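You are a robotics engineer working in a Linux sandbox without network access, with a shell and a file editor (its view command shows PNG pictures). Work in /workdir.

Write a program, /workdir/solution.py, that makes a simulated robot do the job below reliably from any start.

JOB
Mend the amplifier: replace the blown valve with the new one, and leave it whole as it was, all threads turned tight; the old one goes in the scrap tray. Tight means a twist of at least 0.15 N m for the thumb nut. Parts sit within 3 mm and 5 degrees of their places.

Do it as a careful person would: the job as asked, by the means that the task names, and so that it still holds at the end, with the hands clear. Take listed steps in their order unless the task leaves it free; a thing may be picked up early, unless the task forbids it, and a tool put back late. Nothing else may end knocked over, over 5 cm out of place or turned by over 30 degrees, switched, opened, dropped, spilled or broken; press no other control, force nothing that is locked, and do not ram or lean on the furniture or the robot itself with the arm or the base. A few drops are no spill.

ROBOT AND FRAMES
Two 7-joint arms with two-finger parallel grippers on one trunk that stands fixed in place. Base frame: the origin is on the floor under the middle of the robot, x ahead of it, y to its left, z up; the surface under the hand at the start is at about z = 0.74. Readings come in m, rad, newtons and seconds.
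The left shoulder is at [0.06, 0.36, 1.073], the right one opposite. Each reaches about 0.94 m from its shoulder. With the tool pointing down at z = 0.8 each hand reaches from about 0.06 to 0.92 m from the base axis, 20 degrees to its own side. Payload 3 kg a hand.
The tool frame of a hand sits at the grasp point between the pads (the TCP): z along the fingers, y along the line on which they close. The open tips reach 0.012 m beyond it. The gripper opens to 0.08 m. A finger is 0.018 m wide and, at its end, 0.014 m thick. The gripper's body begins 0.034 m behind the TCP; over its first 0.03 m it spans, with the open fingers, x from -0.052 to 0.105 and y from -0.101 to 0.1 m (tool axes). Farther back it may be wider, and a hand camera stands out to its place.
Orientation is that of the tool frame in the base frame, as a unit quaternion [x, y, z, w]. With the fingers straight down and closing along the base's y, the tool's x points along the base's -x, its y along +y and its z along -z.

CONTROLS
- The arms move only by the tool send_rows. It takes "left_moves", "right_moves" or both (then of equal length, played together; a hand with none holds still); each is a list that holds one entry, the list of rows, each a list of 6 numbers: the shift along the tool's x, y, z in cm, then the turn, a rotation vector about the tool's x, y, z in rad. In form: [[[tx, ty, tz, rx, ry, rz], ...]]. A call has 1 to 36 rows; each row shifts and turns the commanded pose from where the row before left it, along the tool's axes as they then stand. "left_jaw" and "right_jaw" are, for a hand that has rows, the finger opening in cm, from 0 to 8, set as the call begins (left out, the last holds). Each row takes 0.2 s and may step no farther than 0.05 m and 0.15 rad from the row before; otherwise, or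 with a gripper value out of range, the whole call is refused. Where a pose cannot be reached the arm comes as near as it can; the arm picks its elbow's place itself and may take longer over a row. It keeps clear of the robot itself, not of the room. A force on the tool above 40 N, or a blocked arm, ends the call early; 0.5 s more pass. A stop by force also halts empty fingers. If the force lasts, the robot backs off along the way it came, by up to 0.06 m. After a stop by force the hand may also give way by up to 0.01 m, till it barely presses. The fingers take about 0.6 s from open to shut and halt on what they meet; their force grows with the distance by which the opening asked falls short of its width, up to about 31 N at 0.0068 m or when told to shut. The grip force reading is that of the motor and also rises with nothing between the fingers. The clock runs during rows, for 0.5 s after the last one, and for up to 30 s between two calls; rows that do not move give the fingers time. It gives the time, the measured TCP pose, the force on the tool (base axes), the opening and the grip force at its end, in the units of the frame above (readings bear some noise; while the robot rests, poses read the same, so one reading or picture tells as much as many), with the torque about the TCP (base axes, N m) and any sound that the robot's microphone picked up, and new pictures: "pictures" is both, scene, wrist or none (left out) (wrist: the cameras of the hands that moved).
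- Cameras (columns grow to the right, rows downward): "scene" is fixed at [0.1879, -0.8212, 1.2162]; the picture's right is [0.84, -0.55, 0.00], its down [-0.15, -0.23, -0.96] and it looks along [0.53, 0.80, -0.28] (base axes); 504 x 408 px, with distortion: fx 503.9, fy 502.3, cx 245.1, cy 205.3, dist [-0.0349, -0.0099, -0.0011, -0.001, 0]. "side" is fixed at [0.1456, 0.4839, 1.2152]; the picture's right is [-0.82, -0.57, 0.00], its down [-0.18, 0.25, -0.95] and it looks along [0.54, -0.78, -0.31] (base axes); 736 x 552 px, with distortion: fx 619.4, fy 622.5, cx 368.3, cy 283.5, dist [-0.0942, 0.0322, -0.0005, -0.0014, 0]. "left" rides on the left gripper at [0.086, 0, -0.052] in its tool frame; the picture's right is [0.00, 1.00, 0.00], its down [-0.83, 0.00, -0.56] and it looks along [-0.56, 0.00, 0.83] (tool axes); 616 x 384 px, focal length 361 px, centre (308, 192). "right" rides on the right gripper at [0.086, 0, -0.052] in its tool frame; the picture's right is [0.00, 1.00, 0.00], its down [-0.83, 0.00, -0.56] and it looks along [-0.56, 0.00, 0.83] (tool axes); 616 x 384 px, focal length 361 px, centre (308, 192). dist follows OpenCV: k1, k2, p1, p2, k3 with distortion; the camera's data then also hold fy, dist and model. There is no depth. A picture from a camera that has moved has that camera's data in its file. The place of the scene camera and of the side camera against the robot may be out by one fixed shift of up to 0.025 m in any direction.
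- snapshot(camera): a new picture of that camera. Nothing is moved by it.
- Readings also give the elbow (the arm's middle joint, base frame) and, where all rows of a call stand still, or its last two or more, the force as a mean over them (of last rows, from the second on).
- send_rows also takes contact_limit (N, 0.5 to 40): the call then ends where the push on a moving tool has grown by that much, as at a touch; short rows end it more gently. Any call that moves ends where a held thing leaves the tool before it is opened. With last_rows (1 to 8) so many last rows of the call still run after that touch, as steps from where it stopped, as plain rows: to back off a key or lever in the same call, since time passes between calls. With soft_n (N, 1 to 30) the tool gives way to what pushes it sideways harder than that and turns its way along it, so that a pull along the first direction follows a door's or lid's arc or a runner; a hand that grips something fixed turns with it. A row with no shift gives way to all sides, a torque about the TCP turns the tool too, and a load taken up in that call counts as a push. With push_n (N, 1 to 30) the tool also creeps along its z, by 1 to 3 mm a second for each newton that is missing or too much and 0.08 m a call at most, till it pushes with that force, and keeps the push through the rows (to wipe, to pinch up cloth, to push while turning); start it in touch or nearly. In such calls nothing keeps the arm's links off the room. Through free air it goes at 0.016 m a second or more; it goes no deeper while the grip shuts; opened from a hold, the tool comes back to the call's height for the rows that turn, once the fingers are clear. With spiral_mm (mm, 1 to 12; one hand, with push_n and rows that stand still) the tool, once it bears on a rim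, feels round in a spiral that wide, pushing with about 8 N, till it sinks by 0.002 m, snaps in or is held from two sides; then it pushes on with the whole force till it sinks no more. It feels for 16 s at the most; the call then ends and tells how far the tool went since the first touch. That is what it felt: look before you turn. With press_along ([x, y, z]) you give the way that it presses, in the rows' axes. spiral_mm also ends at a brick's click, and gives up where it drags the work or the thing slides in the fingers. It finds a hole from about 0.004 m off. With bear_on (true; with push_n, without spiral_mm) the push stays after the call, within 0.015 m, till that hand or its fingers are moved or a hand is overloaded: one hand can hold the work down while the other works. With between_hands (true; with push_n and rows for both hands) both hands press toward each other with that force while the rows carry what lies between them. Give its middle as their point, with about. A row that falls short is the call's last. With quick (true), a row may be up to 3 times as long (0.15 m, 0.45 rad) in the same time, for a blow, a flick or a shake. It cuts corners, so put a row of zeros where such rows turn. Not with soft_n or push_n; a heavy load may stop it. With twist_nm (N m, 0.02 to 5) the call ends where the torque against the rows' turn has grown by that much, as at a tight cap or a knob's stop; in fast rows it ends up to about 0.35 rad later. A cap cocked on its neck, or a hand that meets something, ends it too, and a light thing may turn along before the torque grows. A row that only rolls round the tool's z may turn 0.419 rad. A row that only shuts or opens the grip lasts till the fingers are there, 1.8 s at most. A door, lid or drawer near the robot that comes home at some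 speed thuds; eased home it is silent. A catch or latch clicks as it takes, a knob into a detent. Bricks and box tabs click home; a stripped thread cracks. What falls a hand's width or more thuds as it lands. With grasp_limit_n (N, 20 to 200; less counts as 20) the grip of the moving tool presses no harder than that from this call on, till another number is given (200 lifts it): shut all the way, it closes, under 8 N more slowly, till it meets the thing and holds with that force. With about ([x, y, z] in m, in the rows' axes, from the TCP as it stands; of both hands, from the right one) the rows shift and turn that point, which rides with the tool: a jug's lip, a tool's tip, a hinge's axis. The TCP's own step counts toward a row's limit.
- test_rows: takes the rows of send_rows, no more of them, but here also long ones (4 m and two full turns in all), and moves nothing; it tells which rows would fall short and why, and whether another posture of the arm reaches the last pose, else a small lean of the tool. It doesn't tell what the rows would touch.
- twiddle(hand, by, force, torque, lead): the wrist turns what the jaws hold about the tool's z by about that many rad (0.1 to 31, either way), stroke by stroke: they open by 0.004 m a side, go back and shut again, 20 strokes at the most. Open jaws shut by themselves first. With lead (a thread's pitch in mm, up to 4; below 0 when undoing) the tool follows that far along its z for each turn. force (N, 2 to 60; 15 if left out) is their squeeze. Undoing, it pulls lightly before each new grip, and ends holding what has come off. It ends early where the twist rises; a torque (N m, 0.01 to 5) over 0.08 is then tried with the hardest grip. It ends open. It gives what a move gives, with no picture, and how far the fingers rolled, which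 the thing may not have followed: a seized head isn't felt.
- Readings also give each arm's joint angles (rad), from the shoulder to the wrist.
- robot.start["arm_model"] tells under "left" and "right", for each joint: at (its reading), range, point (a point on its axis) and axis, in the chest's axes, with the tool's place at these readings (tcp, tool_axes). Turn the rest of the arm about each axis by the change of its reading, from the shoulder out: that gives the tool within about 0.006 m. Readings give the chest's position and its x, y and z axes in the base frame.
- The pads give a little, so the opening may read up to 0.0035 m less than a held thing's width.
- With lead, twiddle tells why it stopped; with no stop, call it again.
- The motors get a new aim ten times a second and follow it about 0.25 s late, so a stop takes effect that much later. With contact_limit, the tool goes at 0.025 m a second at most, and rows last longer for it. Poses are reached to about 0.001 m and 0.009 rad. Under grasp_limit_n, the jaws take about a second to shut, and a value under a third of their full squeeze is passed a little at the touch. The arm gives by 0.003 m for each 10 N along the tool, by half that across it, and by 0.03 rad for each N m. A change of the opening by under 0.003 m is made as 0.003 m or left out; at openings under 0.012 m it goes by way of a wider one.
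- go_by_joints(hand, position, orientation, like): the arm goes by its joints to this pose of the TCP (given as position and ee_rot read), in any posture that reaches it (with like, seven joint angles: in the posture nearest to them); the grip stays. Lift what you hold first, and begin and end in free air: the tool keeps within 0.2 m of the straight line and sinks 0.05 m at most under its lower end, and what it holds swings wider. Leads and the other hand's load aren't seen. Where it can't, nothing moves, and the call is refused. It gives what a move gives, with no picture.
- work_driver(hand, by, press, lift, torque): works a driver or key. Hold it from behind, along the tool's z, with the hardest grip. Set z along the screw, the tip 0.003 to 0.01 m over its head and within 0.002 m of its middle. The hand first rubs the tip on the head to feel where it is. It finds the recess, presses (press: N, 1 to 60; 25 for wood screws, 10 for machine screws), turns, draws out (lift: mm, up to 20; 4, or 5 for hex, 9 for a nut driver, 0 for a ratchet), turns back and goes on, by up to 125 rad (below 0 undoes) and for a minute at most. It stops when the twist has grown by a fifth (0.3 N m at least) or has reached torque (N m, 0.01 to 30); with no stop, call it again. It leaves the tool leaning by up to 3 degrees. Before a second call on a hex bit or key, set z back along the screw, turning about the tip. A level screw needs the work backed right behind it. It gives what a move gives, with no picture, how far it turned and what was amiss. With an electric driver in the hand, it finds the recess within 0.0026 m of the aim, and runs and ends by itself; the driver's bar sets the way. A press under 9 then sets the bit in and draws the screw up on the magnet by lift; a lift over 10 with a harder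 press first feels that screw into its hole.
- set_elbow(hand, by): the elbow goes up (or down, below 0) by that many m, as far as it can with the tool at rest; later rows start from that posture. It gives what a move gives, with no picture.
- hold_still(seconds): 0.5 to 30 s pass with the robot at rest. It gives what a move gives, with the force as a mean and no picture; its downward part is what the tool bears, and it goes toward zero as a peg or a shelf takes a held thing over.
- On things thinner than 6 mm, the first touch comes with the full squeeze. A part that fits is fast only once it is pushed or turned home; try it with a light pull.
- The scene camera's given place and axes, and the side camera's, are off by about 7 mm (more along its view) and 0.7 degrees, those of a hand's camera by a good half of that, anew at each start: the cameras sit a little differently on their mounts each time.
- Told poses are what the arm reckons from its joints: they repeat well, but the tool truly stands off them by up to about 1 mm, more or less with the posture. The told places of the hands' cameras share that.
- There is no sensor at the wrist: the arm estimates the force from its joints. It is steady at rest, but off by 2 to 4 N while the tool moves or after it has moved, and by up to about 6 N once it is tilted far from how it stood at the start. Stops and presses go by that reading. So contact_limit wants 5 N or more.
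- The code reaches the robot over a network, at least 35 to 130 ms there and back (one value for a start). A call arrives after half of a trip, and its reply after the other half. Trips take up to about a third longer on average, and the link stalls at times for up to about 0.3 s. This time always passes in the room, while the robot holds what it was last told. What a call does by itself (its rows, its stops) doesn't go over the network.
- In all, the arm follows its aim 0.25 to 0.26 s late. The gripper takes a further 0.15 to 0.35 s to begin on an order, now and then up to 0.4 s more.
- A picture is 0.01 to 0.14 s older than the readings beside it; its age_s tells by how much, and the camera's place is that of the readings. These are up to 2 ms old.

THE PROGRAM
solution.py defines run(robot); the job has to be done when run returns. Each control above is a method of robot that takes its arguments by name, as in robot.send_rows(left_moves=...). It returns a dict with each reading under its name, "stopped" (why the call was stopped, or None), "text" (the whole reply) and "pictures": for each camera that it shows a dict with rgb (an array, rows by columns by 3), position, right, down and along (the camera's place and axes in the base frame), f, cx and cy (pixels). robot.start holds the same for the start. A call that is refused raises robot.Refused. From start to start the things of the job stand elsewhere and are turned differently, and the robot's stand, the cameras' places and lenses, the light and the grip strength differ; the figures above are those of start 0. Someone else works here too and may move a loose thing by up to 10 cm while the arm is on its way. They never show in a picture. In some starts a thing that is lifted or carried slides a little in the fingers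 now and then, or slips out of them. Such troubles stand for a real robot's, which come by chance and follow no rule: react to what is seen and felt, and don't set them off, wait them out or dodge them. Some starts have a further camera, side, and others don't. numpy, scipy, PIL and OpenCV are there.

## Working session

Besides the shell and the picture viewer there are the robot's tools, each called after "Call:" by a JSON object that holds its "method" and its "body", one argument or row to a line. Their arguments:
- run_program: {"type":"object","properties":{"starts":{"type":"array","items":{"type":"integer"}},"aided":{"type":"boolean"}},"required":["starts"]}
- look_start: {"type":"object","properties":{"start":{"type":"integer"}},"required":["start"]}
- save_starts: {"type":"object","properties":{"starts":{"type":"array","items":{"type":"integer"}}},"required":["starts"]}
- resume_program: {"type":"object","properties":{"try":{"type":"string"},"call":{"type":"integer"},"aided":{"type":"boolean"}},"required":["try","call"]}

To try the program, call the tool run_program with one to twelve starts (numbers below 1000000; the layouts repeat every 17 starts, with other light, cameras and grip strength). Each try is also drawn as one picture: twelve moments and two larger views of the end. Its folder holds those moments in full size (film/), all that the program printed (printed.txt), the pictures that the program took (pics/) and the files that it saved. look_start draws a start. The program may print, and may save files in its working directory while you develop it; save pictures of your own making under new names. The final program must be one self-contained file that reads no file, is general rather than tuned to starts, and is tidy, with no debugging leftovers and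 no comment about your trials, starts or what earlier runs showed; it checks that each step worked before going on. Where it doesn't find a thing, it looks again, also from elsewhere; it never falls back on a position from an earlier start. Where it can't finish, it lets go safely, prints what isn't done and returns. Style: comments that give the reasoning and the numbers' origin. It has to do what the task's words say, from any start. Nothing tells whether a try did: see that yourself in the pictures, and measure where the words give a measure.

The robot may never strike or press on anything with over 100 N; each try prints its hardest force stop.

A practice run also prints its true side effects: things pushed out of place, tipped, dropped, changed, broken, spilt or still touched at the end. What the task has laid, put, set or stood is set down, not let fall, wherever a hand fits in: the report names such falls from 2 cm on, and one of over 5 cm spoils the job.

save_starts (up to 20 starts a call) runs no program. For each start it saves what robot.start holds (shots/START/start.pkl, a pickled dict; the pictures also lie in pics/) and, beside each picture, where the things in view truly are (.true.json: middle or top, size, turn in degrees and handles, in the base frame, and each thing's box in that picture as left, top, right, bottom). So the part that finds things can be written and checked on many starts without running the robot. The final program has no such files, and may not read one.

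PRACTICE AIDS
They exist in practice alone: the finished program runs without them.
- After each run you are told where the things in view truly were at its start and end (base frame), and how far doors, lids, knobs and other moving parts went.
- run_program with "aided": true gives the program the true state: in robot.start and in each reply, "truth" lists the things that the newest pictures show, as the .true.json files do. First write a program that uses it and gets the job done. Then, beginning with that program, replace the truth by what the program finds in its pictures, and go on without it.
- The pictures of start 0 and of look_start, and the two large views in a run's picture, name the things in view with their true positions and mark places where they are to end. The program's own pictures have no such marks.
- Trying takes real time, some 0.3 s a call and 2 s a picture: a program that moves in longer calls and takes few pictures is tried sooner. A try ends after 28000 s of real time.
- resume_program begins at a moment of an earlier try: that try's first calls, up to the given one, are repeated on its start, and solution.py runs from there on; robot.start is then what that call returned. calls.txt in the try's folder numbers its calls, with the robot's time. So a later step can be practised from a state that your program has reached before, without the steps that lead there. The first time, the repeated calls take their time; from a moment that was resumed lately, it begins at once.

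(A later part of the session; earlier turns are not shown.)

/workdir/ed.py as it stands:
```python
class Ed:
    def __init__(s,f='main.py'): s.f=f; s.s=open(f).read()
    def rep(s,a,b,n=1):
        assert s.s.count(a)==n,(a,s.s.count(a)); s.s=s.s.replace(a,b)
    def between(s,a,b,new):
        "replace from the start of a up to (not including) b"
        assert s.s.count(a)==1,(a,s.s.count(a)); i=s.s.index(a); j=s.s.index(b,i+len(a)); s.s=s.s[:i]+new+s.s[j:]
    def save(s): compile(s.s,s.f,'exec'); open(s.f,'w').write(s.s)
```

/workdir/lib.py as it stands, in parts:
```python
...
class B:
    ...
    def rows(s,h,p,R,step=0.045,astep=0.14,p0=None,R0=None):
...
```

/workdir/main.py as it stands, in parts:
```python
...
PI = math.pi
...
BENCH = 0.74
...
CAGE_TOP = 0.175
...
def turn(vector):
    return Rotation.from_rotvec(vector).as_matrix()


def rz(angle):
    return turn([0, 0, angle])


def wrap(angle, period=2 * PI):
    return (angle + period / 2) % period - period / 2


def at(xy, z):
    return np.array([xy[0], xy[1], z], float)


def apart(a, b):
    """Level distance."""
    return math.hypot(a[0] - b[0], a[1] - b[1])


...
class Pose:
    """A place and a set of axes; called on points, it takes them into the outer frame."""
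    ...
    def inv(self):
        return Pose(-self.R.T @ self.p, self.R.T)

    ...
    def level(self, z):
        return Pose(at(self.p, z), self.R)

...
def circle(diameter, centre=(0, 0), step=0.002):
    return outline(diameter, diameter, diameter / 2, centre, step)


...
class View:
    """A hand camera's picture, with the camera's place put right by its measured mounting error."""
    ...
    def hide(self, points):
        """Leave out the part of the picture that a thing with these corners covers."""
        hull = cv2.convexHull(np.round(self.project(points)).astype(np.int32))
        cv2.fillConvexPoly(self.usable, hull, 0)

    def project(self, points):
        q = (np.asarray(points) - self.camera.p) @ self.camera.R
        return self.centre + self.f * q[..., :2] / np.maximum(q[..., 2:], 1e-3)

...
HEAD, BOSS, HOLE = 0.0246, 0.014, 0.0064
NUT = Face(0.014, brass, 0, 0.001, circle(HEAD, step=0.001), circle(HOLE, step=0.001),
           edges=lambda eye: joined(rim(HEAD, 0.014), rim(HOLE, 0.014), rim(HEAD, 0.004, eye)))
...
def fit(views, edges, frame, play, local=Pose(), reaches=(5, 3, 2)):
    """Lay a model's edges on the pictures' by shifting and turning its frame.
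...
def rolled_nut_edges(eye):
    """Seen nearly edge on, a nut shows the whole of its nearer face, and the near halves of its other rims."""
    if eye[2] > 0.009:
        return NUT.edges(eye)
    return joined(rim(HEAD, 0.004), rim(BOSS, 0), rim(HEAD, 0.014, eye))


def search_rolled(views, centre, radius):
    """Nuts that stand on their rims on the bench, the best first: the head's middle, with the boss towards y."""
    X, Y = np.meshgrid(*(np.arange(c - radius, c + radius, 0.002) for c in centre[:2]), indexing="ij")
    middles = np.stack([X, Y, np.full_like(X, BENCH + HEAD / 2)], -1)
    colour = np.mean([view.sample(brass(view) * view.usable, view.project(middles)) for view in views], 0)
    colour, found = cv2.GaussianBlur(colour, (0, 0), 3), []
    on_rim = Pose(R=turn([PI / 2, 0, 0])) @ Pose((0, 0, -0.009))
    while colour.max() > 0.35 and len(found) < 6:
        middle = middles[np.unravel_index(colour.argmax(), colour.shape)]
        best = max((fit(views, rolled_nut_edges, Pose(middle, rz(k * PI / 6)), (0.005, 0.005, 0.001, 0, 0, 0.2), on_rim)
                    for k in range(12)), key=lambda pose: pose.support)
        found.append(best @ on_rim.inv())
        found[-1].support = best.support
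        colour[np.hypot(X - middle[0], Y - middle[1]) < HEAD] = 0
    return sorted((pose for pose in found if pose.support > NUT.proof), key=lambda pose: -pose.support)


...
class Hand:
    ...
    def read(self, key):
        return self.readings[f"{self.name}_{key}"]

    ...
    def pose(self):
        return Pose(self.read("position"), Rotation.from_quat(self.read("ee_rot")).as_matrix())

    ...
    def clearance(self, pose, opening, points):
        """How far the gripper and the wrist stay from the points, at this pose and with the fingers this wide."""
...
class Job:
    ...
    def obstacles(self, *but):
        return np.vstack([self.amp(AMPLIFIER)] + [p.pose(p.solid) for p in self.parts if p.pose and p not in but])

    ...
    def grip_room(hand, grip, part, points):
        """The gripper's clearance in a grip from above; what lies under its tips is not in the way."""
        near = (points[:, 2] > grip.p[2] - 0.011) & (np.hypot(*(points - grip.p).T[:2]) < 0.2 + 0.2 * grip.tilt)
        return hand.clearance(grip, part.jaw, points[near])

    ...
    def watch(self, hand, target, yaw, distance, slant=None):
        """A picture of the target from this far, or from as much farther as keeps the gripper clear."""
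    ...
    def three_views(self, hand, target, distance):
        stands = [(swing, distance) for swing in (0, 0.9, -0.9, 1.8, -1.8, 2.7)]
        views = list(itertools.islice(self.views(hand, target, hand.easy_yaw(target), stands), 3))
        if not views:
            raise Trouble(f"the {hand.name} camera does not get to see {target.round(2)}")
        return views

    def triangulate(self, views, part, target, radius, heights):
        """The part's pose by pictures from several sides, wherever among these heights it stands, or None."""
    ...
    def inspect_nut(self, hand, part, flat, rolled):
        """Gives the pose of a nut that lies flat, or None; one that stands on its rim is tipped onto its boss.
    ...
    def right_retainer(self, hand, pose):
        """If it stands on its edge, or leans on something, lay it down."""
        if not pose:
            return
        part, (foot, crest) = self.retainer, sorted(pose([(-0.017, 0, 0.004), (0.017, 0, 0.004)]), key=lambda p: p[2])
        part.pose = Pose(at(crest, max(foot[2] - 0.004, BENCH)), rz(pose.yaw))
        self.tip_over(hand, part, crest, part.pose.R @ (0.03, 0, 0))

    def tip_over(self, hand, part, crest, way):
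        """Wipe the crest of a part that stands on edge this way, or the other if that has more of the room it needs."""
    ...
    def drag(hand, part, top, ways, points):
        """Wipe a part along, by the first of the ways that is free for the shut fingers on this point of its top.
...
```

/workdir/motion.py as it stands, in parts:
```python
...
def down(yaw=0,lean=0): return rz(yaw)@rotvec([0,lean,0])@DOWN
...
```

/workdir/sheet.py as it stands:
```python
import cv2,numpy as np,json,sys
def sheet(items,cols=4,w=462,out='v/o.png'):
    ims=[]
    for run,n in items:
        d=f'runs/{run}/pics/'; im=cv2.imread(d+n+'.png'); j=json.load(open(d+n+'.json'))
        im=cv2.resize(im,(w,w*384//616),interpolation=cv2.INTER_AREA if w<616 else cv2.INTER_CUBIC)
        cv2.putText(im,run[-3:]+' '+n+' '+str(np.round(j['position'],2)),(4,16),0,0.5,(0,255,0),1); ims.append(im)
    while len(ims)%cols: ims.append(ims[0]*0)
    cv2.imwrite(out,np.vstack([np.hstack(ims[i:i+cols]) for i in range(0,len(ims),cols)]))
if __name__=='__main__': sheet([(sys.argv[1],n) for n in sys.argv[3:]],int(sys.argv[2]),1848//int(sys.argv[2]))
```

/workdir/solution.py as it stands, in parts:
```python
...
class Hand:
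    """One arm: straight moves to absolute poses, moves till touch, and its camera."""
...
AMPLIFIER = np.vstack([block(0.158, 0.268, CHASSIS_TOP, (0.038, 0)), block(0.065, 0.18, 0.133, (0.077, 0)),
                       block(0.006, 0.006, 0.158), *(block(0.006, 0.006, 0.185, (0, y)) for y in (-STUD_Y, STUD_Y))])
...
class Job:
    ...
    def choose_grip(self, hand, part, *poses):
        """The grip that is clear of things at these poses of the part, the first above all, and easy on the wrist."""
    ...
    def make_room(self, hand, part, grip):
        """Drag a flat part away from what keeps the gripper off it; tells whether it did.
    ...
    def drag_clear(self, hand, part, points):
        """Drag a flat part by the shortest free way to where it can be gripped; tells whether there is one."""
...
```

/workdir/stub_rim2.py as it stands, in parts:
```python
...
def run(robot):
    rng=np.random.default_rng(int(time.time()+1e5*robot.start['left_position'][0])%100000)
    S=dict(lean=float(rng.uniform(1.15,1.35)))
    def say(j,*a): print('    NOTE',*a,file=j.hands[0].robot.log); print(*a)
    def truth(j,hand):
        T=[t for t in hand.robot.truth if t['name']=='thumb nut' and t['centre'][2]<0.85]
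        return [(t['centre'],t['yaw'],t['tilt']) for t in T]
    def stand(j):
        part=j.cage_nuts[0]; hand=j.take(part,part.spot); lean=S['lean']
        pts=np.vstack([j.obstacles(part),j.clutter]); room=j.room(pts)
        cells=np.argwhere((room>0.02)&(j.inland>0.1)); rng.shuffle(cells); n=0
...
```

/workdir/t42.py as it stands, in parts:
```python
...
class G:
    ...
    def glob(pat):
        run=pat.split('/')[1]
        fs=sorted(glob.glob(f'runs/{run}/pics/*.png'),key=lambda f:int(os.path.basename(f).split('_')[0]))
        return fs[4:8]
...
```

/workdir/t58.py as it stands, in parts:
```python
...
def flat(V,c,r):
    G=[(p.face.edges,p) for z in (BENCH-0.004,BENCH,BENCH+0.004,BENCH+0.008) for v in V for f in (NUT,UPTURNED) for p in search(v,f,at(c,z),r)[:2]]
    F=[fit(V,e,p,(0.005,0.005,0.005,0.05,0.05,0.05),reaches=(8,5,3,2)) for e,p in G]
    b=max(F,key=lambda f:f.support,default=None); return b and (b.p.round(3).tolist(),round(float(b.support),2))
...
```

```bash
cd /workdir && grep -hE "nut.*truetilt (2[0-9]|3[0-9]|4[0-9]|14[0-9])( |$)" runs/*/log.txt -l | tr '\n' ' '; echo; grep -E "^#(821|822|823) " runs/060_start11/log.txt | cut -c1-600; cat t58d.py | head -60; ls runs/060_start3/*.pkl | sed -n 20,50p
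```

```text
runs/060_start11/log.txt 
#821 t=1194 l attempt>put_aside>take>hand_for>find_fallen>inspect_nut>tip_over>drag>lower contact_limit=7 p=[0.5212, 0.2059, 0.7767] yaw=-1.106 q7=-0.77 q=0.3,0.4,0.0,2.4,-0.0,0.3 el=1.33 F=[0.0, 0.1, 2.2] Tz=0.32 o=0.0 g=29.1 hardest press of base, trunk or arm so far: 42 N | stopped in row 23 (left hand): touch
#822 t=1195 l attempt>put_aside>take>hand_for>find_fallen>inspect_nut>tip_over>drag push_n=7 press_along=[2.8639800914045026e-19, -4.2130101204131217e-20, 1.0000000000000007] p=[0.5213, 0.2057, 0.7764] yaw=-1.106 q7=-0.77 q=0.3,0.4,0.0,2.4,-0.0,0.3 el=1.33 F=[0.0, 0.1, 0.5] Tz=0.17 o=0.0101 g=0.1 hardest press of base, trunk or arm so far: 42 N | stopped in row 2 (left hand): the force on the tool passed its limit at 40 N (the readings are from after the stop); the commanded pose is now the measured one
from t58 import *
def bare(run,p):
    st=pickle.load(open(f'runs/{run}/state01.st','rb')); i,j=np.round((p[:2]-[0.2,-0.7])/CELL).astype(int); B=st['job']['bare']
    return bool(B[min(max(i,0),B.shape[0]-1),min(max(j,0),B.shape[1]-1)])
print('232',bare('056_start232',np.array([0.593,-0.237])),'217',bare('046_start217',np.array([0.895,-0.07])))
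n=0
for lg in sorted(glob.glob('runs/03*/log.txt')+glob.glob('runs/02[6-9]*/log.txt')):
    if not glob.glob(lg[:-7]+'state01.st'): continue
    fs=sorted(glob.glob(lg[:-7]+'p*views-watch.pkl')); P=[pickle.load(open(f,'rb')) for f in fs]
    P=[p for p in P if 'find_fallen' in p['where'] and 'tcp' in p and p['tcp'][2]>0.99]
    for k in range(0,min(len(P)-2,6),3):
        V=[]
        for p in P[k:k+3]: p['rgb']=cv2.imdecode(p['png'],1); V.append(View(p,p['mount']))
        c=V[0].camera((0,0,0.35)); N=[t['centre'] for p in P[k:k+3] for t in p['truth'] if t['name']=='thumb nut']
        for r in search_rolled(V,c,0.25):
            if min([apart(r.p,n) for n in N]+[9])>0.02:
                n+=1
                if bare(lg[5:-8],r.p): print('passes',lg[5:-8],r.p.round(2),round(float(r.support),2),flat(V,r.p,0.015))
print(n,'finds away from listed nuts')
runs/060_start3/p019_right_lift-note_hold.pkl
runs/060_start3/p020_right_attempt-watch.pkl
runs/060_start3/p021_right_views-watch.pkl
runs/060_start3/p022_right_views-watch.pkl
runs/060_start3/p023_right_views-watch.pkl
runs/060_start3/p024_right_views-watch.pkl
runs/060_start3/p025_right_views-watch.pkl
runs/060_start3/p026_right_views-watch.pkl
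runs/060_start3/p027_right_views-watch.pkl
runs/060_start3/p028_right_views-watch.pkl
runs/060_start3/p029_right_views-watch.pkl
runs/060_start3/p030_right_views-watch.pkl
runs/060_start3/p031_right_take-fetch.pkl
runs/060_start3/p032_right_views-watch.pkl
runs/060_start3/p033_right_views-watch.pkl
runs/060_start3/p034_right_views-watch.pkl
runs/060_start3/p035_right_views-watch.pkl
runs/060_start3/p036_right_take-fetch.pkl
runs/060_start3/p037_right_views-watch.pkl
runs/060_start3/p038_right_views-watch.pkl
runs/060_start3/p039_right_views-watch.pkl
runs/060_start3/p040_right_views-watch.pkl
runs/060_start3/p041_right_take-fetch.pkl
runs/060_start3/p042_right_views-watch.pkl
runs/060_start3/p043_right_views-watch.pkl
runs/060_start3/p044_right_views-watch.pkl
runs/060_start3/p045_right_views-watch.pkl
runs/060_start3/p046_right_take-fetch.pkl
runs/060_start3/p047_right_views-watch.pkl
runs/060_start3/p048_right_views-watch.pkl
runs/060_start3/p049_right_views-watch.pkl
```

```bash
cd /workdir && cat > t60.py <<'E'
import glob,pickle,sys,numpy as np,cv2,math
from multiprocessing import Pool
from main import *
class R:
    class Refused(Exception): pass
    start={f'{h}_{k}':v for h in('left','right') for k,v in (('position',[0.3,0,1.1]),('ee_rot',[0,1,0,0]),('opening',0.08))}
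def view(p):
    p=dict(p); p['rgb']=cv2.imdecode(p['png'],1); v=View(p,p['mount']); half=p['opening']/2; P=Pose(p['tcp'],p['R'])
    for side in (1,-1): v.hide(P(list(itertools.product((-0.012,0.012),(side*(half-0.001),side*(half+0.026)),(-0.03,0.013)))))
    return v
def groups():
    G=[]
    for d in sorted(glob.glob('runs/0[3-6]*/')):
        cur=[]
        for f in sorted(glob.glob(d+'p[0-9]*views-watch.pkl')):
            p=pickle.load(open(f,'rb')); n=int(f.split('/')[-1][1:].split('_')[0])
            ok='tcp' in p and ('inspect_nut' in p['where'] or ('find_fallen' in p['where'] and p['tcp'][2]<0.90 and not d.startswith(('runs/059','runs/06'))))
            if ok and (not cur or n==cur[-1][0]+1): cur.append((n,f))
            else: cur=[(n,f)] if ok else []
            if len(cur)==3: G.append([f for _,f in cur]); cur=[]
    return G
def load(g):
    P=[pickle.load(open(f,'rb')) for f in g]; V=[view(p) for p in P]; c=V[0].camera((0,0,0.17))
    T=[t for p in P for t in p['truth'] if t['name']=='thumb nut']
    if not T: return None
    t=min(T,key=lambda t:apart(t['centre'],c))
    return (V,t,c) if apart(t['centre'],c)<0.05 and t['centre'][2]<0.77 else None
def one(g):
    x=load(g)
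    if not x: return None
    V,t,c=x; j=Job(R()); part=j.cage_nuts[0]; part.seated=False
    for n in j.nuts: n.pose=Pose((0,0,0))
    place=at(t['centre'],BENCH)
    f=j.triangulate(V,part,place,0.012,BENCH+0.004*np.arange(-1,3)); r=search_rolled(V,place,0.015)
    rs=r[0].support if r else 0; fs=f.support if f else 0
    az=[round(math.degrees(math.atan2(*(v.camera.p-place)[1::-1]))-t['yaw'])%180 for v in V]
    return f"{g[0][5:24]:20s} tilt {t['tilt']:3.0f} flat {fs:.2f} rolled {rs:.2f} d {rs-fs:+.2f} ftilt {math.degrees(f.tilt) if f else 0:.0f} fz {(f.p[2]-BENCH)*1e3 if f else 0:.1f} rerr {apart(r[0].p,t['centre'])*1e3 if r else 0:.1f} az {az}",t['tilt']
if __name__=='__main__':
    G=groups(); pickle.dump(G,open('g60.pkl','wb'))
    with Pool(8) as p: out=[o for o in p.map(one,G) if o]
    for s,_ in sorted(out,key=lambda o:o[1]): print(s)
E
nproc; OMP_NUM_THREADS=1 timeout 560 python t60.py
```

```text
2
030_start111/p044_r  tilt   0 flat 0.84 rolled 0.00 d -0.84 ftilt 2 fz 0.2 rerr 0.0 az [2, 53, 130]
031_start10/p071_le  tilt   0 flat 0.79 rolled 0.00 d -0.79 ftilt 2 fz -0.1 rerr 0.0 az [62, 114, 12]
031_start11/p046_le  tilt   0 flat 0.90 rolled 0.00 d -0.90 ftilt 3 fz 0.7 rerr 0.0 az [67, 119, 17]
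031_start2/p046_lef  tilt   0 flat 0.83 rolled 0.00 d -0.83 ftilt 3 fz 0.3 rerr 0.0 az [9, 61, 138]
031_start7/p037_lef  tilt   0 flat 0.90 rolled 0.00 d -0.90 ftilt 3 fz 0.3 rerr 0.0 az [68, 119, 16]
032_start0/p023_rig  tilt   0 flat 0.78 rolled 0.00 d -0.78 ftilt 3 fz 0.5 rerr 0.0 az [109, 162, 57]
032_start1/p065_lef  tilt   0 flat 0.82 rolled 0.00 d -0.82 ftilt 3 fz 0.2 rerr 0.0 az [69, 120, 18]
032_start10/p116_le  tilt   0 flat 0.86 rolled 0.00 d -0.86 ftilt 3 fz -0.3 rerr 0.0 az [154, 25, 103]
032_start16/p034_ri  tilt   0 flat 0.69 rolled 0.00 d -0.69 ftilt 4 fz 0.3 rerr 0.0 az [73, 125, 22]
032_start4/p089_rig  tilt   0 flat 0.78 rolled 0.00 d -0.78 ftilt 2 fz 0.3 rerr 0.0 az [26, 79, 155]
032_start4/p103_rig  tilt   0 flat 0.82 rolled 0.00 d -0.82 ftilt 2 fz 0.0 rerr 0.0 az [27, 79, 154]
032_start4/p117_rig  tilt   0 flat 0.81 rolled 0.00 d -0.81 ftilt 3 fz 0.3 rerr 0.0 az [27, 79, 154]
032_start6/p041_lef  tilt   0 flat 0.86 rolled 0.00 d -0.86 ftilt 3 fz 0.5 rerr 0.0 az [85, 137, 33]
060_start0/p047_rig  tilt   0 flat 0.85 rolled 0.00 d -0.85 ftilt 3 fz 0.1 rerr 0.0 az [37, 90, 165]
060_start0/p071_rig  tilt   0 flat 0.85 rolled 0.00 d -0.85 ftilt 3 fz 0.0 rerr 0.0 az [40, 92, 168]
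060_start0/p095_rig  tilt   0 flat 0.84 rolled 0.00 d -0.84 ftilt 3 fz 0.2 rerr 0.0 az [54, 107, 2]
060_start11/p034_ri  tilt   0 flat 0.86 rolled 0.00 d -0.86 ftilt 3 fz 0.4 rerr 0.0 az [113, 164, 63]
060_start11/p050_ri  tilt   0 flat 0.79 rolled 0.00 d -0.79 ftilt 3 fz 0.8 rerr 0.0 az [76, 126, 25]
060_start11/p082_ri  tilt   0 flat 0.81 rolled 0.00 d -0.81 ftilt 1 fz 0.3 rerr 0.0 az [125, 175, 73]
060_start11/p146_le  tilt   0 flat 0.90 rolled 0.00 d -0.90 ftilt 3 fz 0.5 rerr 0.0 az [16, 66, 144]
060_start3/p136_rig  tilt   0 flat 0.76 rolled 0.00 d -0.76 ftilt 3 fz 0.1 rerr 0.0 az [72, 123, 21]
060_start5/p062_rig  tilt   0 flat 0.79 rolled 0.00 d -0.79 ftilt 2 fz 0.4 rerr 0.0 az [122, 174, 71]
060_start5/p093_rig  tilt   0 flat 0.79 rolled 0.00 d -0.79 ftilt 3 fz 0.2 rerr 0.0 az [11, 62, 140]
060_start5/p171_rig  tilt   0 flat 0.79 rolled 0.00 d -0.79 ftilt 3 fz 0.5 rerr 0.0 az [4, 56, 134]
060_start5/p196_rig  tilt   0 flat 0.77 rolled 0.00 d -0.77 ftilt 4 fz 0.5 rerr 0.0 az [65, 116, 14]
060_start5/p212_rig  tilt   0 flat 0.78 rolled 0.00 d -0.78 ftilt 3 fz 0.4 rerr 0.0 az [64, 116, 13]
060_start5/p228_rig  tilt   0 flat 0.75 rolled 0.00 d -0.75 ftilt 4 fz 0.5 rerr 0.0 az [64, 116, 14]
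060_start5/p244_rig  tilt   0 flat 0.76 rolled 0.00 d -0.76 ftilt 3 fz 0.4 rerr 0.0 az [64, 116, 14]
060_start5/p260_rig  tilt   0 flat 0.79 rolled 0.00 d -0.79 ftilt 4 fz 0.5 rerr 0.0 az [64, 116, 14]
060_start11/p138_le  tilt  38 flat 0.76 rolled 0.56 d -0.20 ftilt 24 fz 3.5 rerr 1.9 az [20, 72, 149]
060_start11/p123_le  tilt  42 flat 0.71 rolled 0.00 d -0.71 ftilt 24 fz 3.0 rerr 0.0 az [31, 81, 159]
060_start0/p063_rig  tilt  90 flat 0.00 rolled 0.82 d +0.82 ftilt 0 fz 0.0 rerr 2.1 az [175, 48, 123]
060_start0/p087_rig  tilt  90 flat 0.00 rolled 0.76 d +0.76 ftilt 0 fz 0.0 rerr 2.4 az [10, 64, 138]
060_start11/p066_ri  tilt  90 flat 0.00 rolled 0.81 d +0.81 ftilt 0 fz 0.0 rerr 1.0 az [19, 69, 149]
060_start11/p074_ri  tilt  90 flat 0.00 rolled 0.77 d +0.77 ftilt 0 fz 0.0 rerr 1.2 az [17, 68, 146]
060_start11/p099_ri  tilt  90 flat 0.00 rolled 0.88 d +0.88 ftilt 0 fz 0.0 rerr 1.1 az [25, 77, 153]
060_start11/p107_le  tilt  90 flat 0.59 rolled 0.91 d +0.32 ftilt 10 fz 6.4 rerr 3.6 az [44, 95, 173]
060_start3/p024_rig  tilt  90 flat 0.00 rolled 0.00 d +0.00 ftilt 0 fz 0.0 rerr 0.0 az [141, 13, 93]
060_start3/p052_rig  tilt  90 flat 0.00 rolled 0.56 d +0.56 ftilt 0 fz 0.0 rerr 2.9 az [143, 14, 93]
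060_start3/p078_rig  tilt  90 flat 0.00 rolled 0.00 d +0.00 ftilt 0 fz 0.0 rerr 0.0 az [142, 15, 93]
060_start3/p103_rig  tilt  90 flat 0.00 rolled 0.63 d +0.63 ftilt 0 fz 0.0 rerr 1.9 az [142, 13, 92]
060_start3/p128_rig  tilt  90 flat 0.00 rolled 0.58 d +0.58 ftilt 0 fz 0.0 rerr 2.9 az [142, 14, 92]
060_start5/p038_rig  tilt  90 flat 0.00 rolled 0.70 d +0.70 ftilt 0 fz 0.0 rerr 2.8 az [166, 39, 116]
060_start5/p054_rig  tilt  90 flat 0.00 rolled 0.00 d +0.00 ftilt 0 fz 0.0 rerr 0.0 az [167, 40, 117]
060_start5/p085_rig  tilt  90 flat 0.00 rolled 0.70 d +0.70 ftilt 0 fz 0.0 rerr 3.4 az [171, 43, 120]
060_start5/p112_rig  tilt  90 flat 0.00 rolled 0.00 d +0.00 ftilt 0 fz 0.0 rerr 0.0 az [23, 75, 153]
060_start5/p118_rig  tilt  90 flat 0.00 rolled 0.72 d +0.72 ftilt 0 fz 0.0 rerr 2.8 az [24, 76, 152]
060_start5/p139_rig  tilt  90 flat 0.00 rolled 0.71 d +0.71 ftilt 0 fz 0.0 rerr 3.0 az [25, 77, 153]
060_start5/p163_rig  tilt  90 flat 0.00 rolled 0.64 d +0.64 ftilt 0 fz 0.0 rerr 3.1 az [23, 77, 153]
060_start5/p188_rig  tilt  90 flat 0.00 rolled 0.82 d +0.82 ftilt 0 fz 0.0 rerr 3.1 az [22, 76, 151]
031_start10/p118_le  tilt 180 flat 0.82 rolled 0.00 d -0.82 ftilt 2 fz -0.0 rerr 0.0 az [85, 138, 33]
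032_start16/p085_ri  tilt 180 flat 0.79 rolled 0.00 d -0.79 ftilt 2 fz 0.1 rerr 0.0 az [17, 69, 145]
059_start11/p084_ri  tilt 180 flat 0.80 rolled 0.00 d -0.80 ftilt 2 fz 0.1 rerr 0.0 az [27, 79, 157]
059_start3/p024_rig  tilt 180 flat 0.81 rolled 0.00 d -0.81 ftilt 0 fz 0.1 rerr 0.0 az [72, 123, 21]
059_start3/p051_rig  tilt 180 flat 0.81 rolled 0.00 d -0.81 ftilt 1 fz -0.0 rerr 0.0 az [87, 138, 36]
059_start5/p038_rig  tilt 180 flat 0.79 rolled 0.00 d -0.79 ftilt 2 fz 0.2 rerr 0.0 az [36, 88, 165]
059_start5/p066_rig  tilt 180 flat 0.76 rolled 0.00 d -0.76 ftilt 2 fz -4.0 rerr 0.0 az [50, 101, 179]
059_start5/p091_rig  tilt 180 flat 0.80 rolled 0.00 d -0.80 ftilt 2 fz 0.5 rerr 0.0 az [49, 102, 179]
060_start0/p024_rig  tilt 180 flat 0.79 rolled 0.00 d -0.79 ftilt 1 fz 0.3 rerr 0.0 az [142, 15, 89]
```

```bash
cd /workdir && cat > t60b.py <<'E'
from t60 import *
import main
G=pickle.load(open('g60.pkl','rb')); rows=[]
NUT.proof=0.2
for key in sys.argv[1:]:
    g=[g for g in G if key in g[0]][0]; V,t,c=load(g); place=at(t['centre'],BENCH)
    r=search_rolled(V,place,0.015); print(key,t['centre'],t['yaw'],[(x.p.round(4),round(math.degrees(x.yaw)),round(float(x.support),2)) for x in r])
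    on_rim=Pose(R=turn([PI/2,0,0]))@Pose((0,0,-0.009)); tiles=[]
    for v in V:
        u=v.project(np.array(t['centre'])); k=4; x0,y0=(u-42).astype(int); im=cv2.resize(v.rgb[y0:y0+84,x0:x0+84,::-1].astype(np.uint8),None,fx=k,fy=k,interpolation=cv2.INTER_CUBIC)
        if r:
            P=r[0]@on_rim; pts,_=rolled_nut_edges(P.inv()(v.camera.p))
            for q in v.project(P(pts)): cv2.circle(im,tuple(np.round((q-[x0,y0]+0.5)*k).astype(int)),1,(255,0,0),-1)
        tiles.append(im)
    rows.append(np.hstack(tiles))
cv2.imwrite('v/o.png',np.vstack(rows))
E
python t60b.py 060_start3/p024 060_start5/p054 060_start5/p112
```

```text
060_start3/p024 [0.473, 0.222, 0.753] 135.0 [(array([0.4705, 0.2206, 0.7523]), -39, 0.52)]
060_start5/p054 [0.553, -0.131, 0.753] 81.0 [(array([ 0.5517, -0.1314,  0.7516]), 89, 0.46)]
060_start5/p112 [0.522, -0.165, 0.753] 43.0 [(array([ 0.5193, -0.1655,  0.7504]), -144, 0.46)]
```

View /workdir/v/o.png

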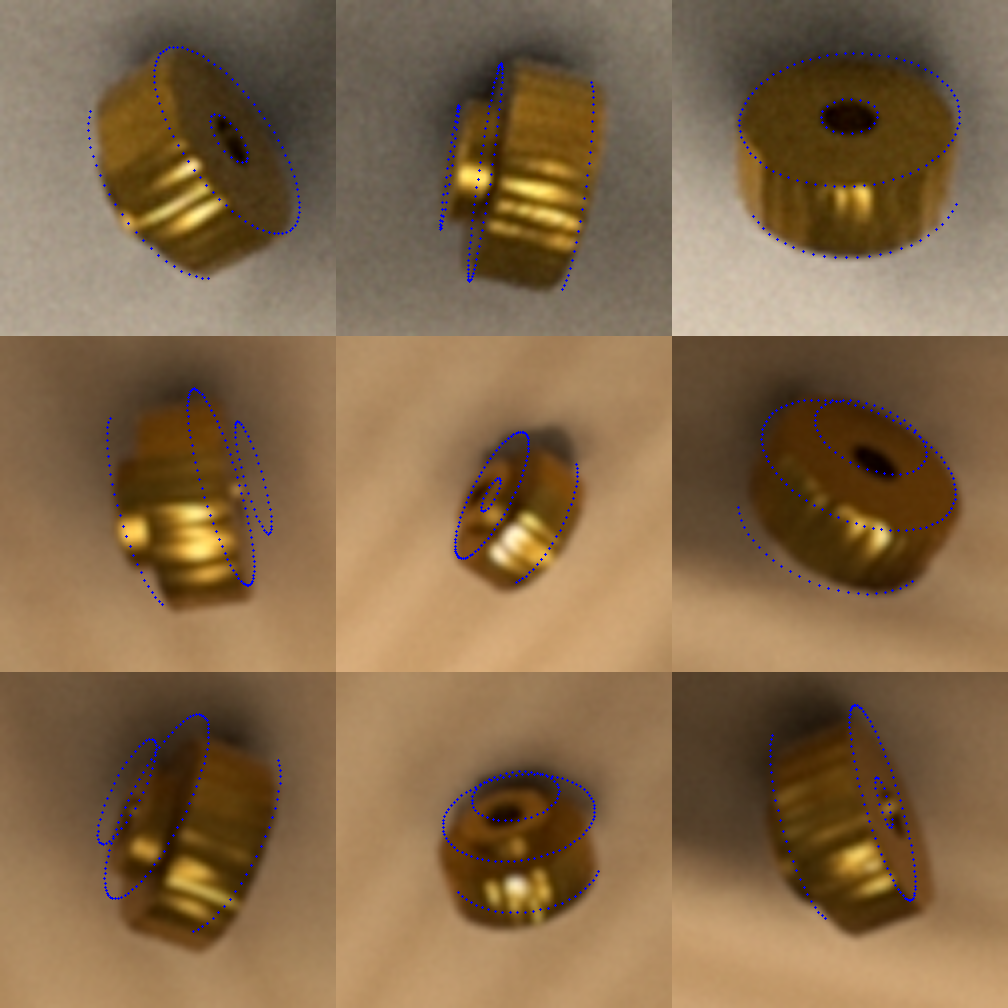

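```bash
cd /workdir && python - <<'E'
from ed import Ed
e=Ed()
e.rep("""        best = max((fit(views, rolled_nut_edges, Pose(middle, rz(k * PI / 6)), (0.005, 0.005, 0.001, 0, 0, 0.2), on_rim)
                    for k in range(12)), key=lambda pose: pose.support)
""","""        best = max((fit(views, rolled_nut_edges, Pose(middle, rz(k * PI / 6)), play, on_rim, (12, 8, 5, 3, 2))
                    for k in range(12)), key=lambda pose: pose.support)
""")
e.rep("""    on_rim = Pose(R=turn([PI / 2, 0, 0])) @ Pose((0, 0, -0.009))
""","""    on_rim, play = Pose(R=turn([PI / 2, 0, 0])) @ Pose((0, 0, -0.009)), (0.005, 0.005, 0.001, 0, 0, 0.2)
""")
e.save()
s=open('t60.py').read()
s=s.replace("def one(g):\n","def one(g):\n    NUT.proof=0.55\n").replace("r=search_rolled(V,place,0.015)\n","NUT.proof=0.1; r=search_rolled(V,place,0.015)\n").replace("az {az}","ryaw {wrap(math.degrees(r[0].yaw)-t['yaw'],360) if r else 0:.0f}").replace("G=groups(); pickle.dump(G,open('g60.pkl','wb'))","G=pickle.load(open('g60.pkl','rb'))").replace("Pool(8)","Pool(2)")
open('t60.py','w').write(s)
E
OMP_NUM_THREADS=1 timeout 560 python t60.py | awk '{print $1,$3,$5,$7,$11,$15,$17}' | column -c 160; python t60b.py 060_start3/p024 060_start5/p054 060_start5/p112
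```

```text
060_start3/p024 [0.473, 0.222, 0.753] 135.0 [(array([0.4707, 0.2203, 0.7527]), -44, 0.71)]
060_start5/p054 [0.553, -0.131, 0.753] 81.0 [(array([ 0.5502, -0.1306,  0.7526]), -101, 0.73)]
060_start5/p112 [0.522, -0.165, 0.753] 43.0 [(array([ 0.5192, -0.164 ,  0.7533]), -136, 0.77)]bash: column: command not found
```

View /workdir/v/o.png

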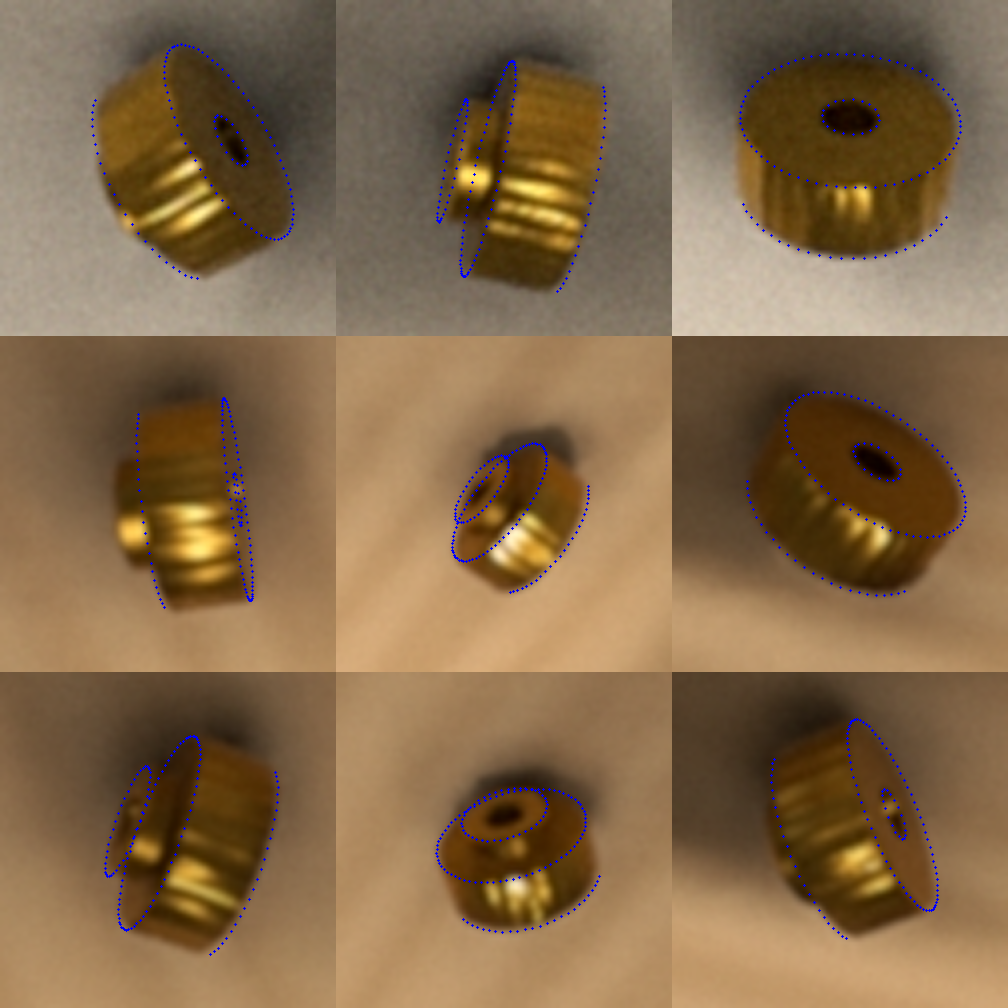

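```bash
cd /workdir && OMP_NUM_THREADS=1 timeout 560 python t60.py | awk '{print $1,$3,$5,$7,$11,$15,$17}' | paste - - -
```

```text
030_start111/p044_r 0 0.84 0.32 2 2.5 -136	031_start10/p071_le 0 0.79 0.28 2 1.2 128	031_start11/p046_le 0 0.90 0.41 3 2.4 -18
031_start2/p046_lef 0 0.83 0.35 3 1.3 -76	031_start7/p037_lef 0 0.90 0.46 3 1.9 -11	032_start0/p023_rig 0 0.78 0.31 3 2.5 175
032_start1/p065_lef 0 0.82 0.31 3 1.8 -19	032_start10/p116_le 0 0.86 0.34 3 0.3 -118	032_start16/p034_ri 0 0.69 0.31 4 2.9 -63
032_start4/p089_rig 0 0.78 0.31 2 1.9 -37	032_start4/p103_rig 0 0.82 0.30 2 2.5 -36	032_start4/p117_rig 0 0.81 0.29 3 2.0 -37
032_start6/p041_lef 0 0.86 0.37 3 1.7 38	060_start0/p047_rig 0 0.85 0.32 3 2.1 -156	060_start0/p071_rig 0 0.85 0.34 3 2.5 109
060_start0/p095_rig 0 0.84 0.33 3 3.8 -168	060_start11/p034_ri 0 0.86 0.33 3 2.8 63	060_start11/p050_ri 0 0.79 0.33 3 2.2 85
060_start11/p082_ri 0 0.81 0.42 1 4.3 120	060_start11/p146_le 0 0.90 0.54 3 5.2 122	060_start3/p136_rig 0 0.76 0.37 3 1.5 -3
060_start5/p062_rig 0 0.79 0.34 2 1.5 -125	060_start5/p093_rig 0 0.79 0.31 3 1.9 -60	060_start5/p171_rig 0 0.79 0.32 3 2.8 -44
060_start5/p196_rig 0 0.77 0.40 4 1.6 111	060_start5/p212_rig 0 0.78 0.36 3 25.5 113	060_start5/p228_rig 0 0.75 0.37 4 26.0 113
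060_start5/p244_rig 0 0.76 0.40 3 1.3 113	060_start5/p260_rig 0 0.79 0.38 4 19.0 -121	060_start11/p138_le 38 0.76 0.51 24 1.9 27
060_start11/p123_le 42 0.71 0.48 24 2.3 24	060_start0/p063_rig 90 0.00 0.80 0 2.1 0	060_start0/p087_rig 90 0.00 0.76 0 2.4 1
060_start11/p066_ri 90 0.00 0.82 0 0.9 -180	060_start11/p074_ri 90 0.00 0.82 0 1.1 -180	060_start11/p099_ri 90 0.00 0.87 0 1.1 0
060_start11/p107_le 90 0.59 0.91 10 3.7 -1	060_start3/p024_rig 90 0.00 0.71 0 2.9 -179	060_start3/p052_rig 90 0.00 0.73 0 2.9 180
060_start3/p078_rig 90 0.00 0.75 0 2.9 -180	060_start3/p103_rig 90 0.00 0.75 0 2.8 -180	060_start3/p128_rig 90 0.00 0.71 0 3.1 -180
060_start5/p038_rig 90 0.00 0.73 0 2.8 179	060_start5/p054_rig 90 0.00 0.73 0 2.8 178	060_start5/p085_rig 90 0.00 0.77 0 3.4 -2
060_start5/p112_rig 90 0.00 0.77 0 3.0 -179	060_start5/p118_rig 90 0.00 0.72 0 2.8 -180	060_start5/p139_rig 90 0.00 0.76 0 2.8 -179
060_start5/p163_rig 90 0.00 0.79 0 3.0 -179	060_start5/p188_rig 90 0.00 0.82 0 3.1 1	031_start10/p118_le 180 0.82 0.42 2 0.3 -166
032_start16/p085_ri 180 0.79 0.46 2 1.8 -60	059_start11/p084_ri 180 0.80 0.46 2 0.7 -39	059_start3/p024_rig 180 0.81 0.46 0 1.2 -12
059_start3/p051_rig 180 0.81 0.41 1 1.5 -169	059_start5/p038_rig 180 0.79 0.39 2 1.5 -31	059_start5/p066_rig 180 0.76 0.38 2 0.6 -63
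059_start5/p091_rig 180 0.80 0.41 2 1.4 121	060_start0/p024_rig 180 0.79 0.38 1 2.1 30	
```

```bash
cd /workdir && cp main.py main_060.py && python - <<'E'
from ed import Ed
e=Ed()
e.between("    def inspect_nut(","    def right_retainer(",'''    def inspect_nut(self, hand, part, flat, rolled):
        """Gives the pose of a nut that lies flat, or None; one that stands on its rim, or aslant, is laid down.

        From afar all of these, and one that lies boss up, pass for an upright one at another height.
        """
        if not flat and not rolled:
            return None
        place = flat.p if flat else at(rolled.p, BENCH)
        views = self.three_views(hand, place, 0.17)
        near = self.triangulate(views, part, place, 0.012, place[2] + 0.004 * np.arange(-1, 2))
        for rolled in search_rolled(views, place, 0.015)[:1]:
            if not near or rolled.support > near.support:
                part.pose = rolled.level(BENCH)
                self.tip_over(hand, part, at(rolled.p, BENCH + HEAD), rolled.R @ (0, 0.025, 0))
        if near and near.tilt > 0.25:  # it can rest on the edges of its head and its boss, at 37 degrees
            part.pose, downhill = Pose(near.p), at(near.R[:, 2], 0) / math.sin(near.tilt)
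            self.tip_over(hand, part, max(near(NUT.points), key=lambda p: p[2]), 0.025 * downhill)
        return near or flat

''')
e.rep("""        if not self.drag(hand, part, crest, ways, points):
""","""        # A nut is so thick that flat tips may just slide it along.
        if not self.drag(hand, part, crest, ways, points, edgewise=part in self.nuts):
""")
e.rep("""    def drag(hand, part, top, ways, points):
""","""    def drag(hand, part, top, ways, points, edgewise=False):
""")
e.rep("""        Their rubber holds it better than the bench does.
""","""        Their rubber holds it better than the bench does. Edgewise, they lean if they can, and their
        lower edge lies across the way.
""")
e.rep("""        presses = [press for press in presses if hand.clearance(press, 0, points) > 0.002]
        for way, press in ((way, press) for way in ways for press in presses):
""","""        presses = [press for press in presses if hand.clearance(press, 0, points) > 0.002]
        if edgewise:
            presses.sort(key=lambda p: p.tilt < 0.2 or abs(p.R[:, 1] @ ways[0]) > 0.5 * np.linalg.norm(ways[0]))
        for way, press in ((way, press) for way in ways for press in presses):
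""")
e.between('''        What is taken for clutter may be flat''','''            room = self.grip_room(hand, grip, part, points)
''','''        The clutter's height is not known, and it may be flat or a shadow. So it is taken for ever lower,
        and at last the hand goes down there by feel.
        """
        for height in (CAGE_TOP, 0.08, 0.04, 0):
            points = np.vstack([self.obstacles(part), self.clutter[self.clutter[:, 2] < BENCH + height]])
''')
e.rep("TRIES = 6 ","TRIES = 8 ")
e.save()
E
diff main_060.py main.py; awk 'length>120' main.py
```

```text
41c41
< TRIES = 6  # for each step
---
> TRIES = 8  # for each step
1233c1233
<         """Gives the pose of a nut that lies flat, or None; one that stands on its rim is tipped onto its boss.
---
>         """Gives the pose of a nut that lies flat, or None; one that stands on its rim, or aslant, is laid down.
1235c1235
<         From afar a nut that lies boss up, or stands on its rim, passes for an upright one 4 mm lower.
---
>         From afar all of these, and one that lies boss up, pass for an upright one at another height.
1241c1241
<         flat = self.triangulate(views, part, place, 0.012, place[2] + 0.004 * np.arange(-1, 2)) or flat
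---
>         near = self.triangulate(views, part, place, 0.012, place[2] + 0.004 * np.arange(-1, 2))
1243c1243
<             if not flat or rolled.support > flat.support - 0.05:  # a flat one fits its own shape better by 0.1 or more
---
>             if not near or rolled.support > near.support:
1246c1246,1249
<         return flat
---
>         if near and near.tilt > 0.25:  # it can rest on the edges of its head and its boss, at 37 degrees
>             part.pose, downhill = Pose(near.p), at(near.R[:, 2], 0) / math.sin(near.tilt)
>             self.tip_over(hand, part, max(near(NUT.points), key=lambda p: p[2]), 0.025 * downhill)
>         return near or flat
1261c1264,1265
<         if not self.drag(hand, part, crest, ways, points):
---
>         # A nut is so thick that flat tips may just slide it along.
>         if not self.drag(hand, part, crest, ways, points, edgewise=part in self.nuts):
1374c1378,1379
<         What is taken for clutter may be flat, or a shadow, so failing that the hand may go down there by feel.
---
>         The clutter's height is not known, and it may be flat or a shadow. So it is taken for ever lower,
>         and at last the hand goes down there by feel.
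1376,1377c1381,1382
<         known = self.obstacles(part)
<         for points in (np.vstack([known, self.clutter]), known):
---
>         for height in (CAGE_TOP, 0.08, 0.04, 0):
>             points = np.vstack([self.obstacles(part), self.clutter[self.clutter[:, 2] < BENCH + height]])
1405c1410
<     def drag(hand, part, top, ways, points):
---
>     def drag(hand, part, top, ways, points, edgewise=False):
1408c1413,1414
<         Their rubber holds it better than the bench does.
---
>         Their rubber holds it better than the bench does. Edgewise, they lean if they can, and their
>         lower edge lies across the way.
1416a1423,1424
>         if edgewise:
>             presses.sort(key=lambda p: p.tilt < 0.2 or abs(p.R[:, 1] @ ways[0]) > 0.5 * np.linalg.norm(ways[0]))
```

```bash
cd /workdir && cat > t60c.py <<'E'
from t60 import *
import time
st=pickle.load(open('runs/060_start5/state11.st','rb')); j=Job(R()); j.__dict__.update(st['job'])
for o,d in zip(j.hands+j.parts,st['hands']+st['parts']): o.__dict__.update(d)
part=j.cage_nuts[0]; part.pose=Pose((0.536,-0.219,BENCH)); part.seated=False; h=j.hands[1]
Hand.travel=lambda s,g,**k:print('travel',g.p.round(3),round(g.yaw,2),'tilt',round(g.tilt,2))
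Hand.lower=lambda s,*a,**k:0; Hand.send=lambda s,*a,**k:0; Hand.move=lambda s,*a,**k:0
t=time.time(); g=j.choose_grip(h,part,part.pose); print(j.make_room(h,part,part.pose@g),part.pose.p,time.time()-t)
E
ls runs/060_start5/*.st | tr '\n' ' '; python t60c.py
sed -i "s/lean=float(rng.uniform(1.15,1.35))/lean=1.265/" stub_rim2.py; cp stub_rim2.py solution.py
```

```text
runs/060_start5/state00.st runs/060_start5/state01.st runs/060_start5/state02.st runs/060_start5/state03.st runs/060_start5/state04.st runs/060_start5/state05.st runs/060_start5/state06.st runs/060_start5/state07.st runs/060_start5/state08.st runs/060_start5/state09.st runs/060_start5/state10.st runs/060_start5/state11.st False [ 0.536 -0.219  0.74 ] 3.4768946170806885
```

```bash
cd /workdir && cp main_056.py solution.py; cat >> t60c.py <<'E'
c=j.clutter; c=c[abs(c[:,2]-0.77)<1e-3]; near=c[np.hypot(*(c-part.pose.p).T[:2])<0.08]; print(((near-part.pose.p)[:,:2]*1e3).round().astype(int).tolist())
for height in (CAGE_TOP,0.08,0.04,0):
    pts=np.vstack([j.obstacles(part),j.clutter[j.clutter[:,2]<BENCH+height]])
    print(height,j.grip_room(h,part.pose@g,part,pts),(part.pose@g).yaw,j.drag_clear(h,part,pts)); part.pose=Pose((0.536,-0.219,BENCH))
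print([(p.name,p.pose.p.round(3)) for p in j.parts if p.pose])
E
python t60c.py; python sheet.py 2>&1 | tail -1; ls runs/060_start5/*.pkl | sed -n 197,204p
```

```text
False [ 0.536 -0.219  0.74 ] 3.839621067047119
[[-66, -31], [-51, -61], [-51, -46], [-36, -61], [-36, -46], [-21, -76], [-21, -61], [-21, -46], [-21, -31], [-6, -76], [-6, -61], [-6, -46], [-6, -31], [9, -76], [9, -61], [9, -46], [9, -31], [24, -76], [24, -61], [24, -46], [39, -61], [39, -46], [54, -46]]
0.175 0.0 1.0471975511965976 False
0.08 0.0 1.0471975511965976 False
travel [ 0.536 -0.219  0.806] 0.55 tilt 0.0
0.04 0.01234678751731705 1.0471975511965976 True
travel [ 0.536 -0.219  0.806] 0.55 tilt 0.0
0 0.014348012390811262 1.0471975511965976 True
[('right cage nut', array([ 0.536, -0.219,  0.74 ])), ('left cage nut', array([0.656, 0.106, 0.915])), ("retainer's nut", array([0.656, 0.005, 0.888])), ('cage', array([0.656, 0.005, 0.79 ])), ('retainer', array([0.656, 0.005, 0.88 ])), ('blown valve', array([ 0.656, -0.04 ,  0.792])), ('good valve', array([0.656, 0.05 , 0.792])), ('new valve', array([ 0.626, -0.195,  0.748])), ('scrap tray', array([0.491, 0.063, 0.74 ])), ('valve holder', array([ 0.626, -0.195,  0.74 ]))]
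IndexError: list index out of range
runs/060_start5/p196_right_views-watch.pkl
runs/060_start5/p197_right_views-watch.pkl
runs/060_start5/p198_right_views-watch.pkl
runs/060_start5/p199_right_views-watch.pkl
runs/060_start5/p200_right_take-fetch.pkl
runs/060_start5/p201_right_views-watch.pkl
runs/060_start5/p202_right_take-fetch.pkl
runs/060_start5/p203_right_views-watch.pkl
```

```bash
cd /workdir && python - <<'E'
from ed import Ed
e=Ed()
e.rep("""        self.clutter = np.zeros((0, 3))
        self.doubts""","""        self.clutter = np.zeros((0, 3))  # where unknown things may stand
        self.felt = np.zeros((0, 3))  # where the gripper has come down on one
        self.doubts""")
e.rep("""        return np.vstack([self.amp(AMPLIFIER)] + [p.pose(p.solid) for p in self.parts if p.pose and p not in but])
""","""        solids = [part.pose(part.solid) for part in self.parts if part.pose and part not in but]
        return np.vstack([self.amp(AMPLIFIER), self.felt, *solids])
""")
e.rep("""            self.clutter = np.vstack([self.clutter, ends])
""","""            self.felt = np.vstack([self.felt, ends])
""")
e.save()
E
python t60c.py | head -3 | cut -c1-100; cp stub_rim2.py solution.py; python -c "import solution"
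```

```text
False [ 0.536 -0.219  0.74 ] 3.8028721809387207
[[-66, -31], [-51, -61], [-51, -46], [-36, -61], [-36, -46], [-21, -76], [-21, -61], [-21, -46], [-2
0.175 0.0 1.0471975511965976 False
```

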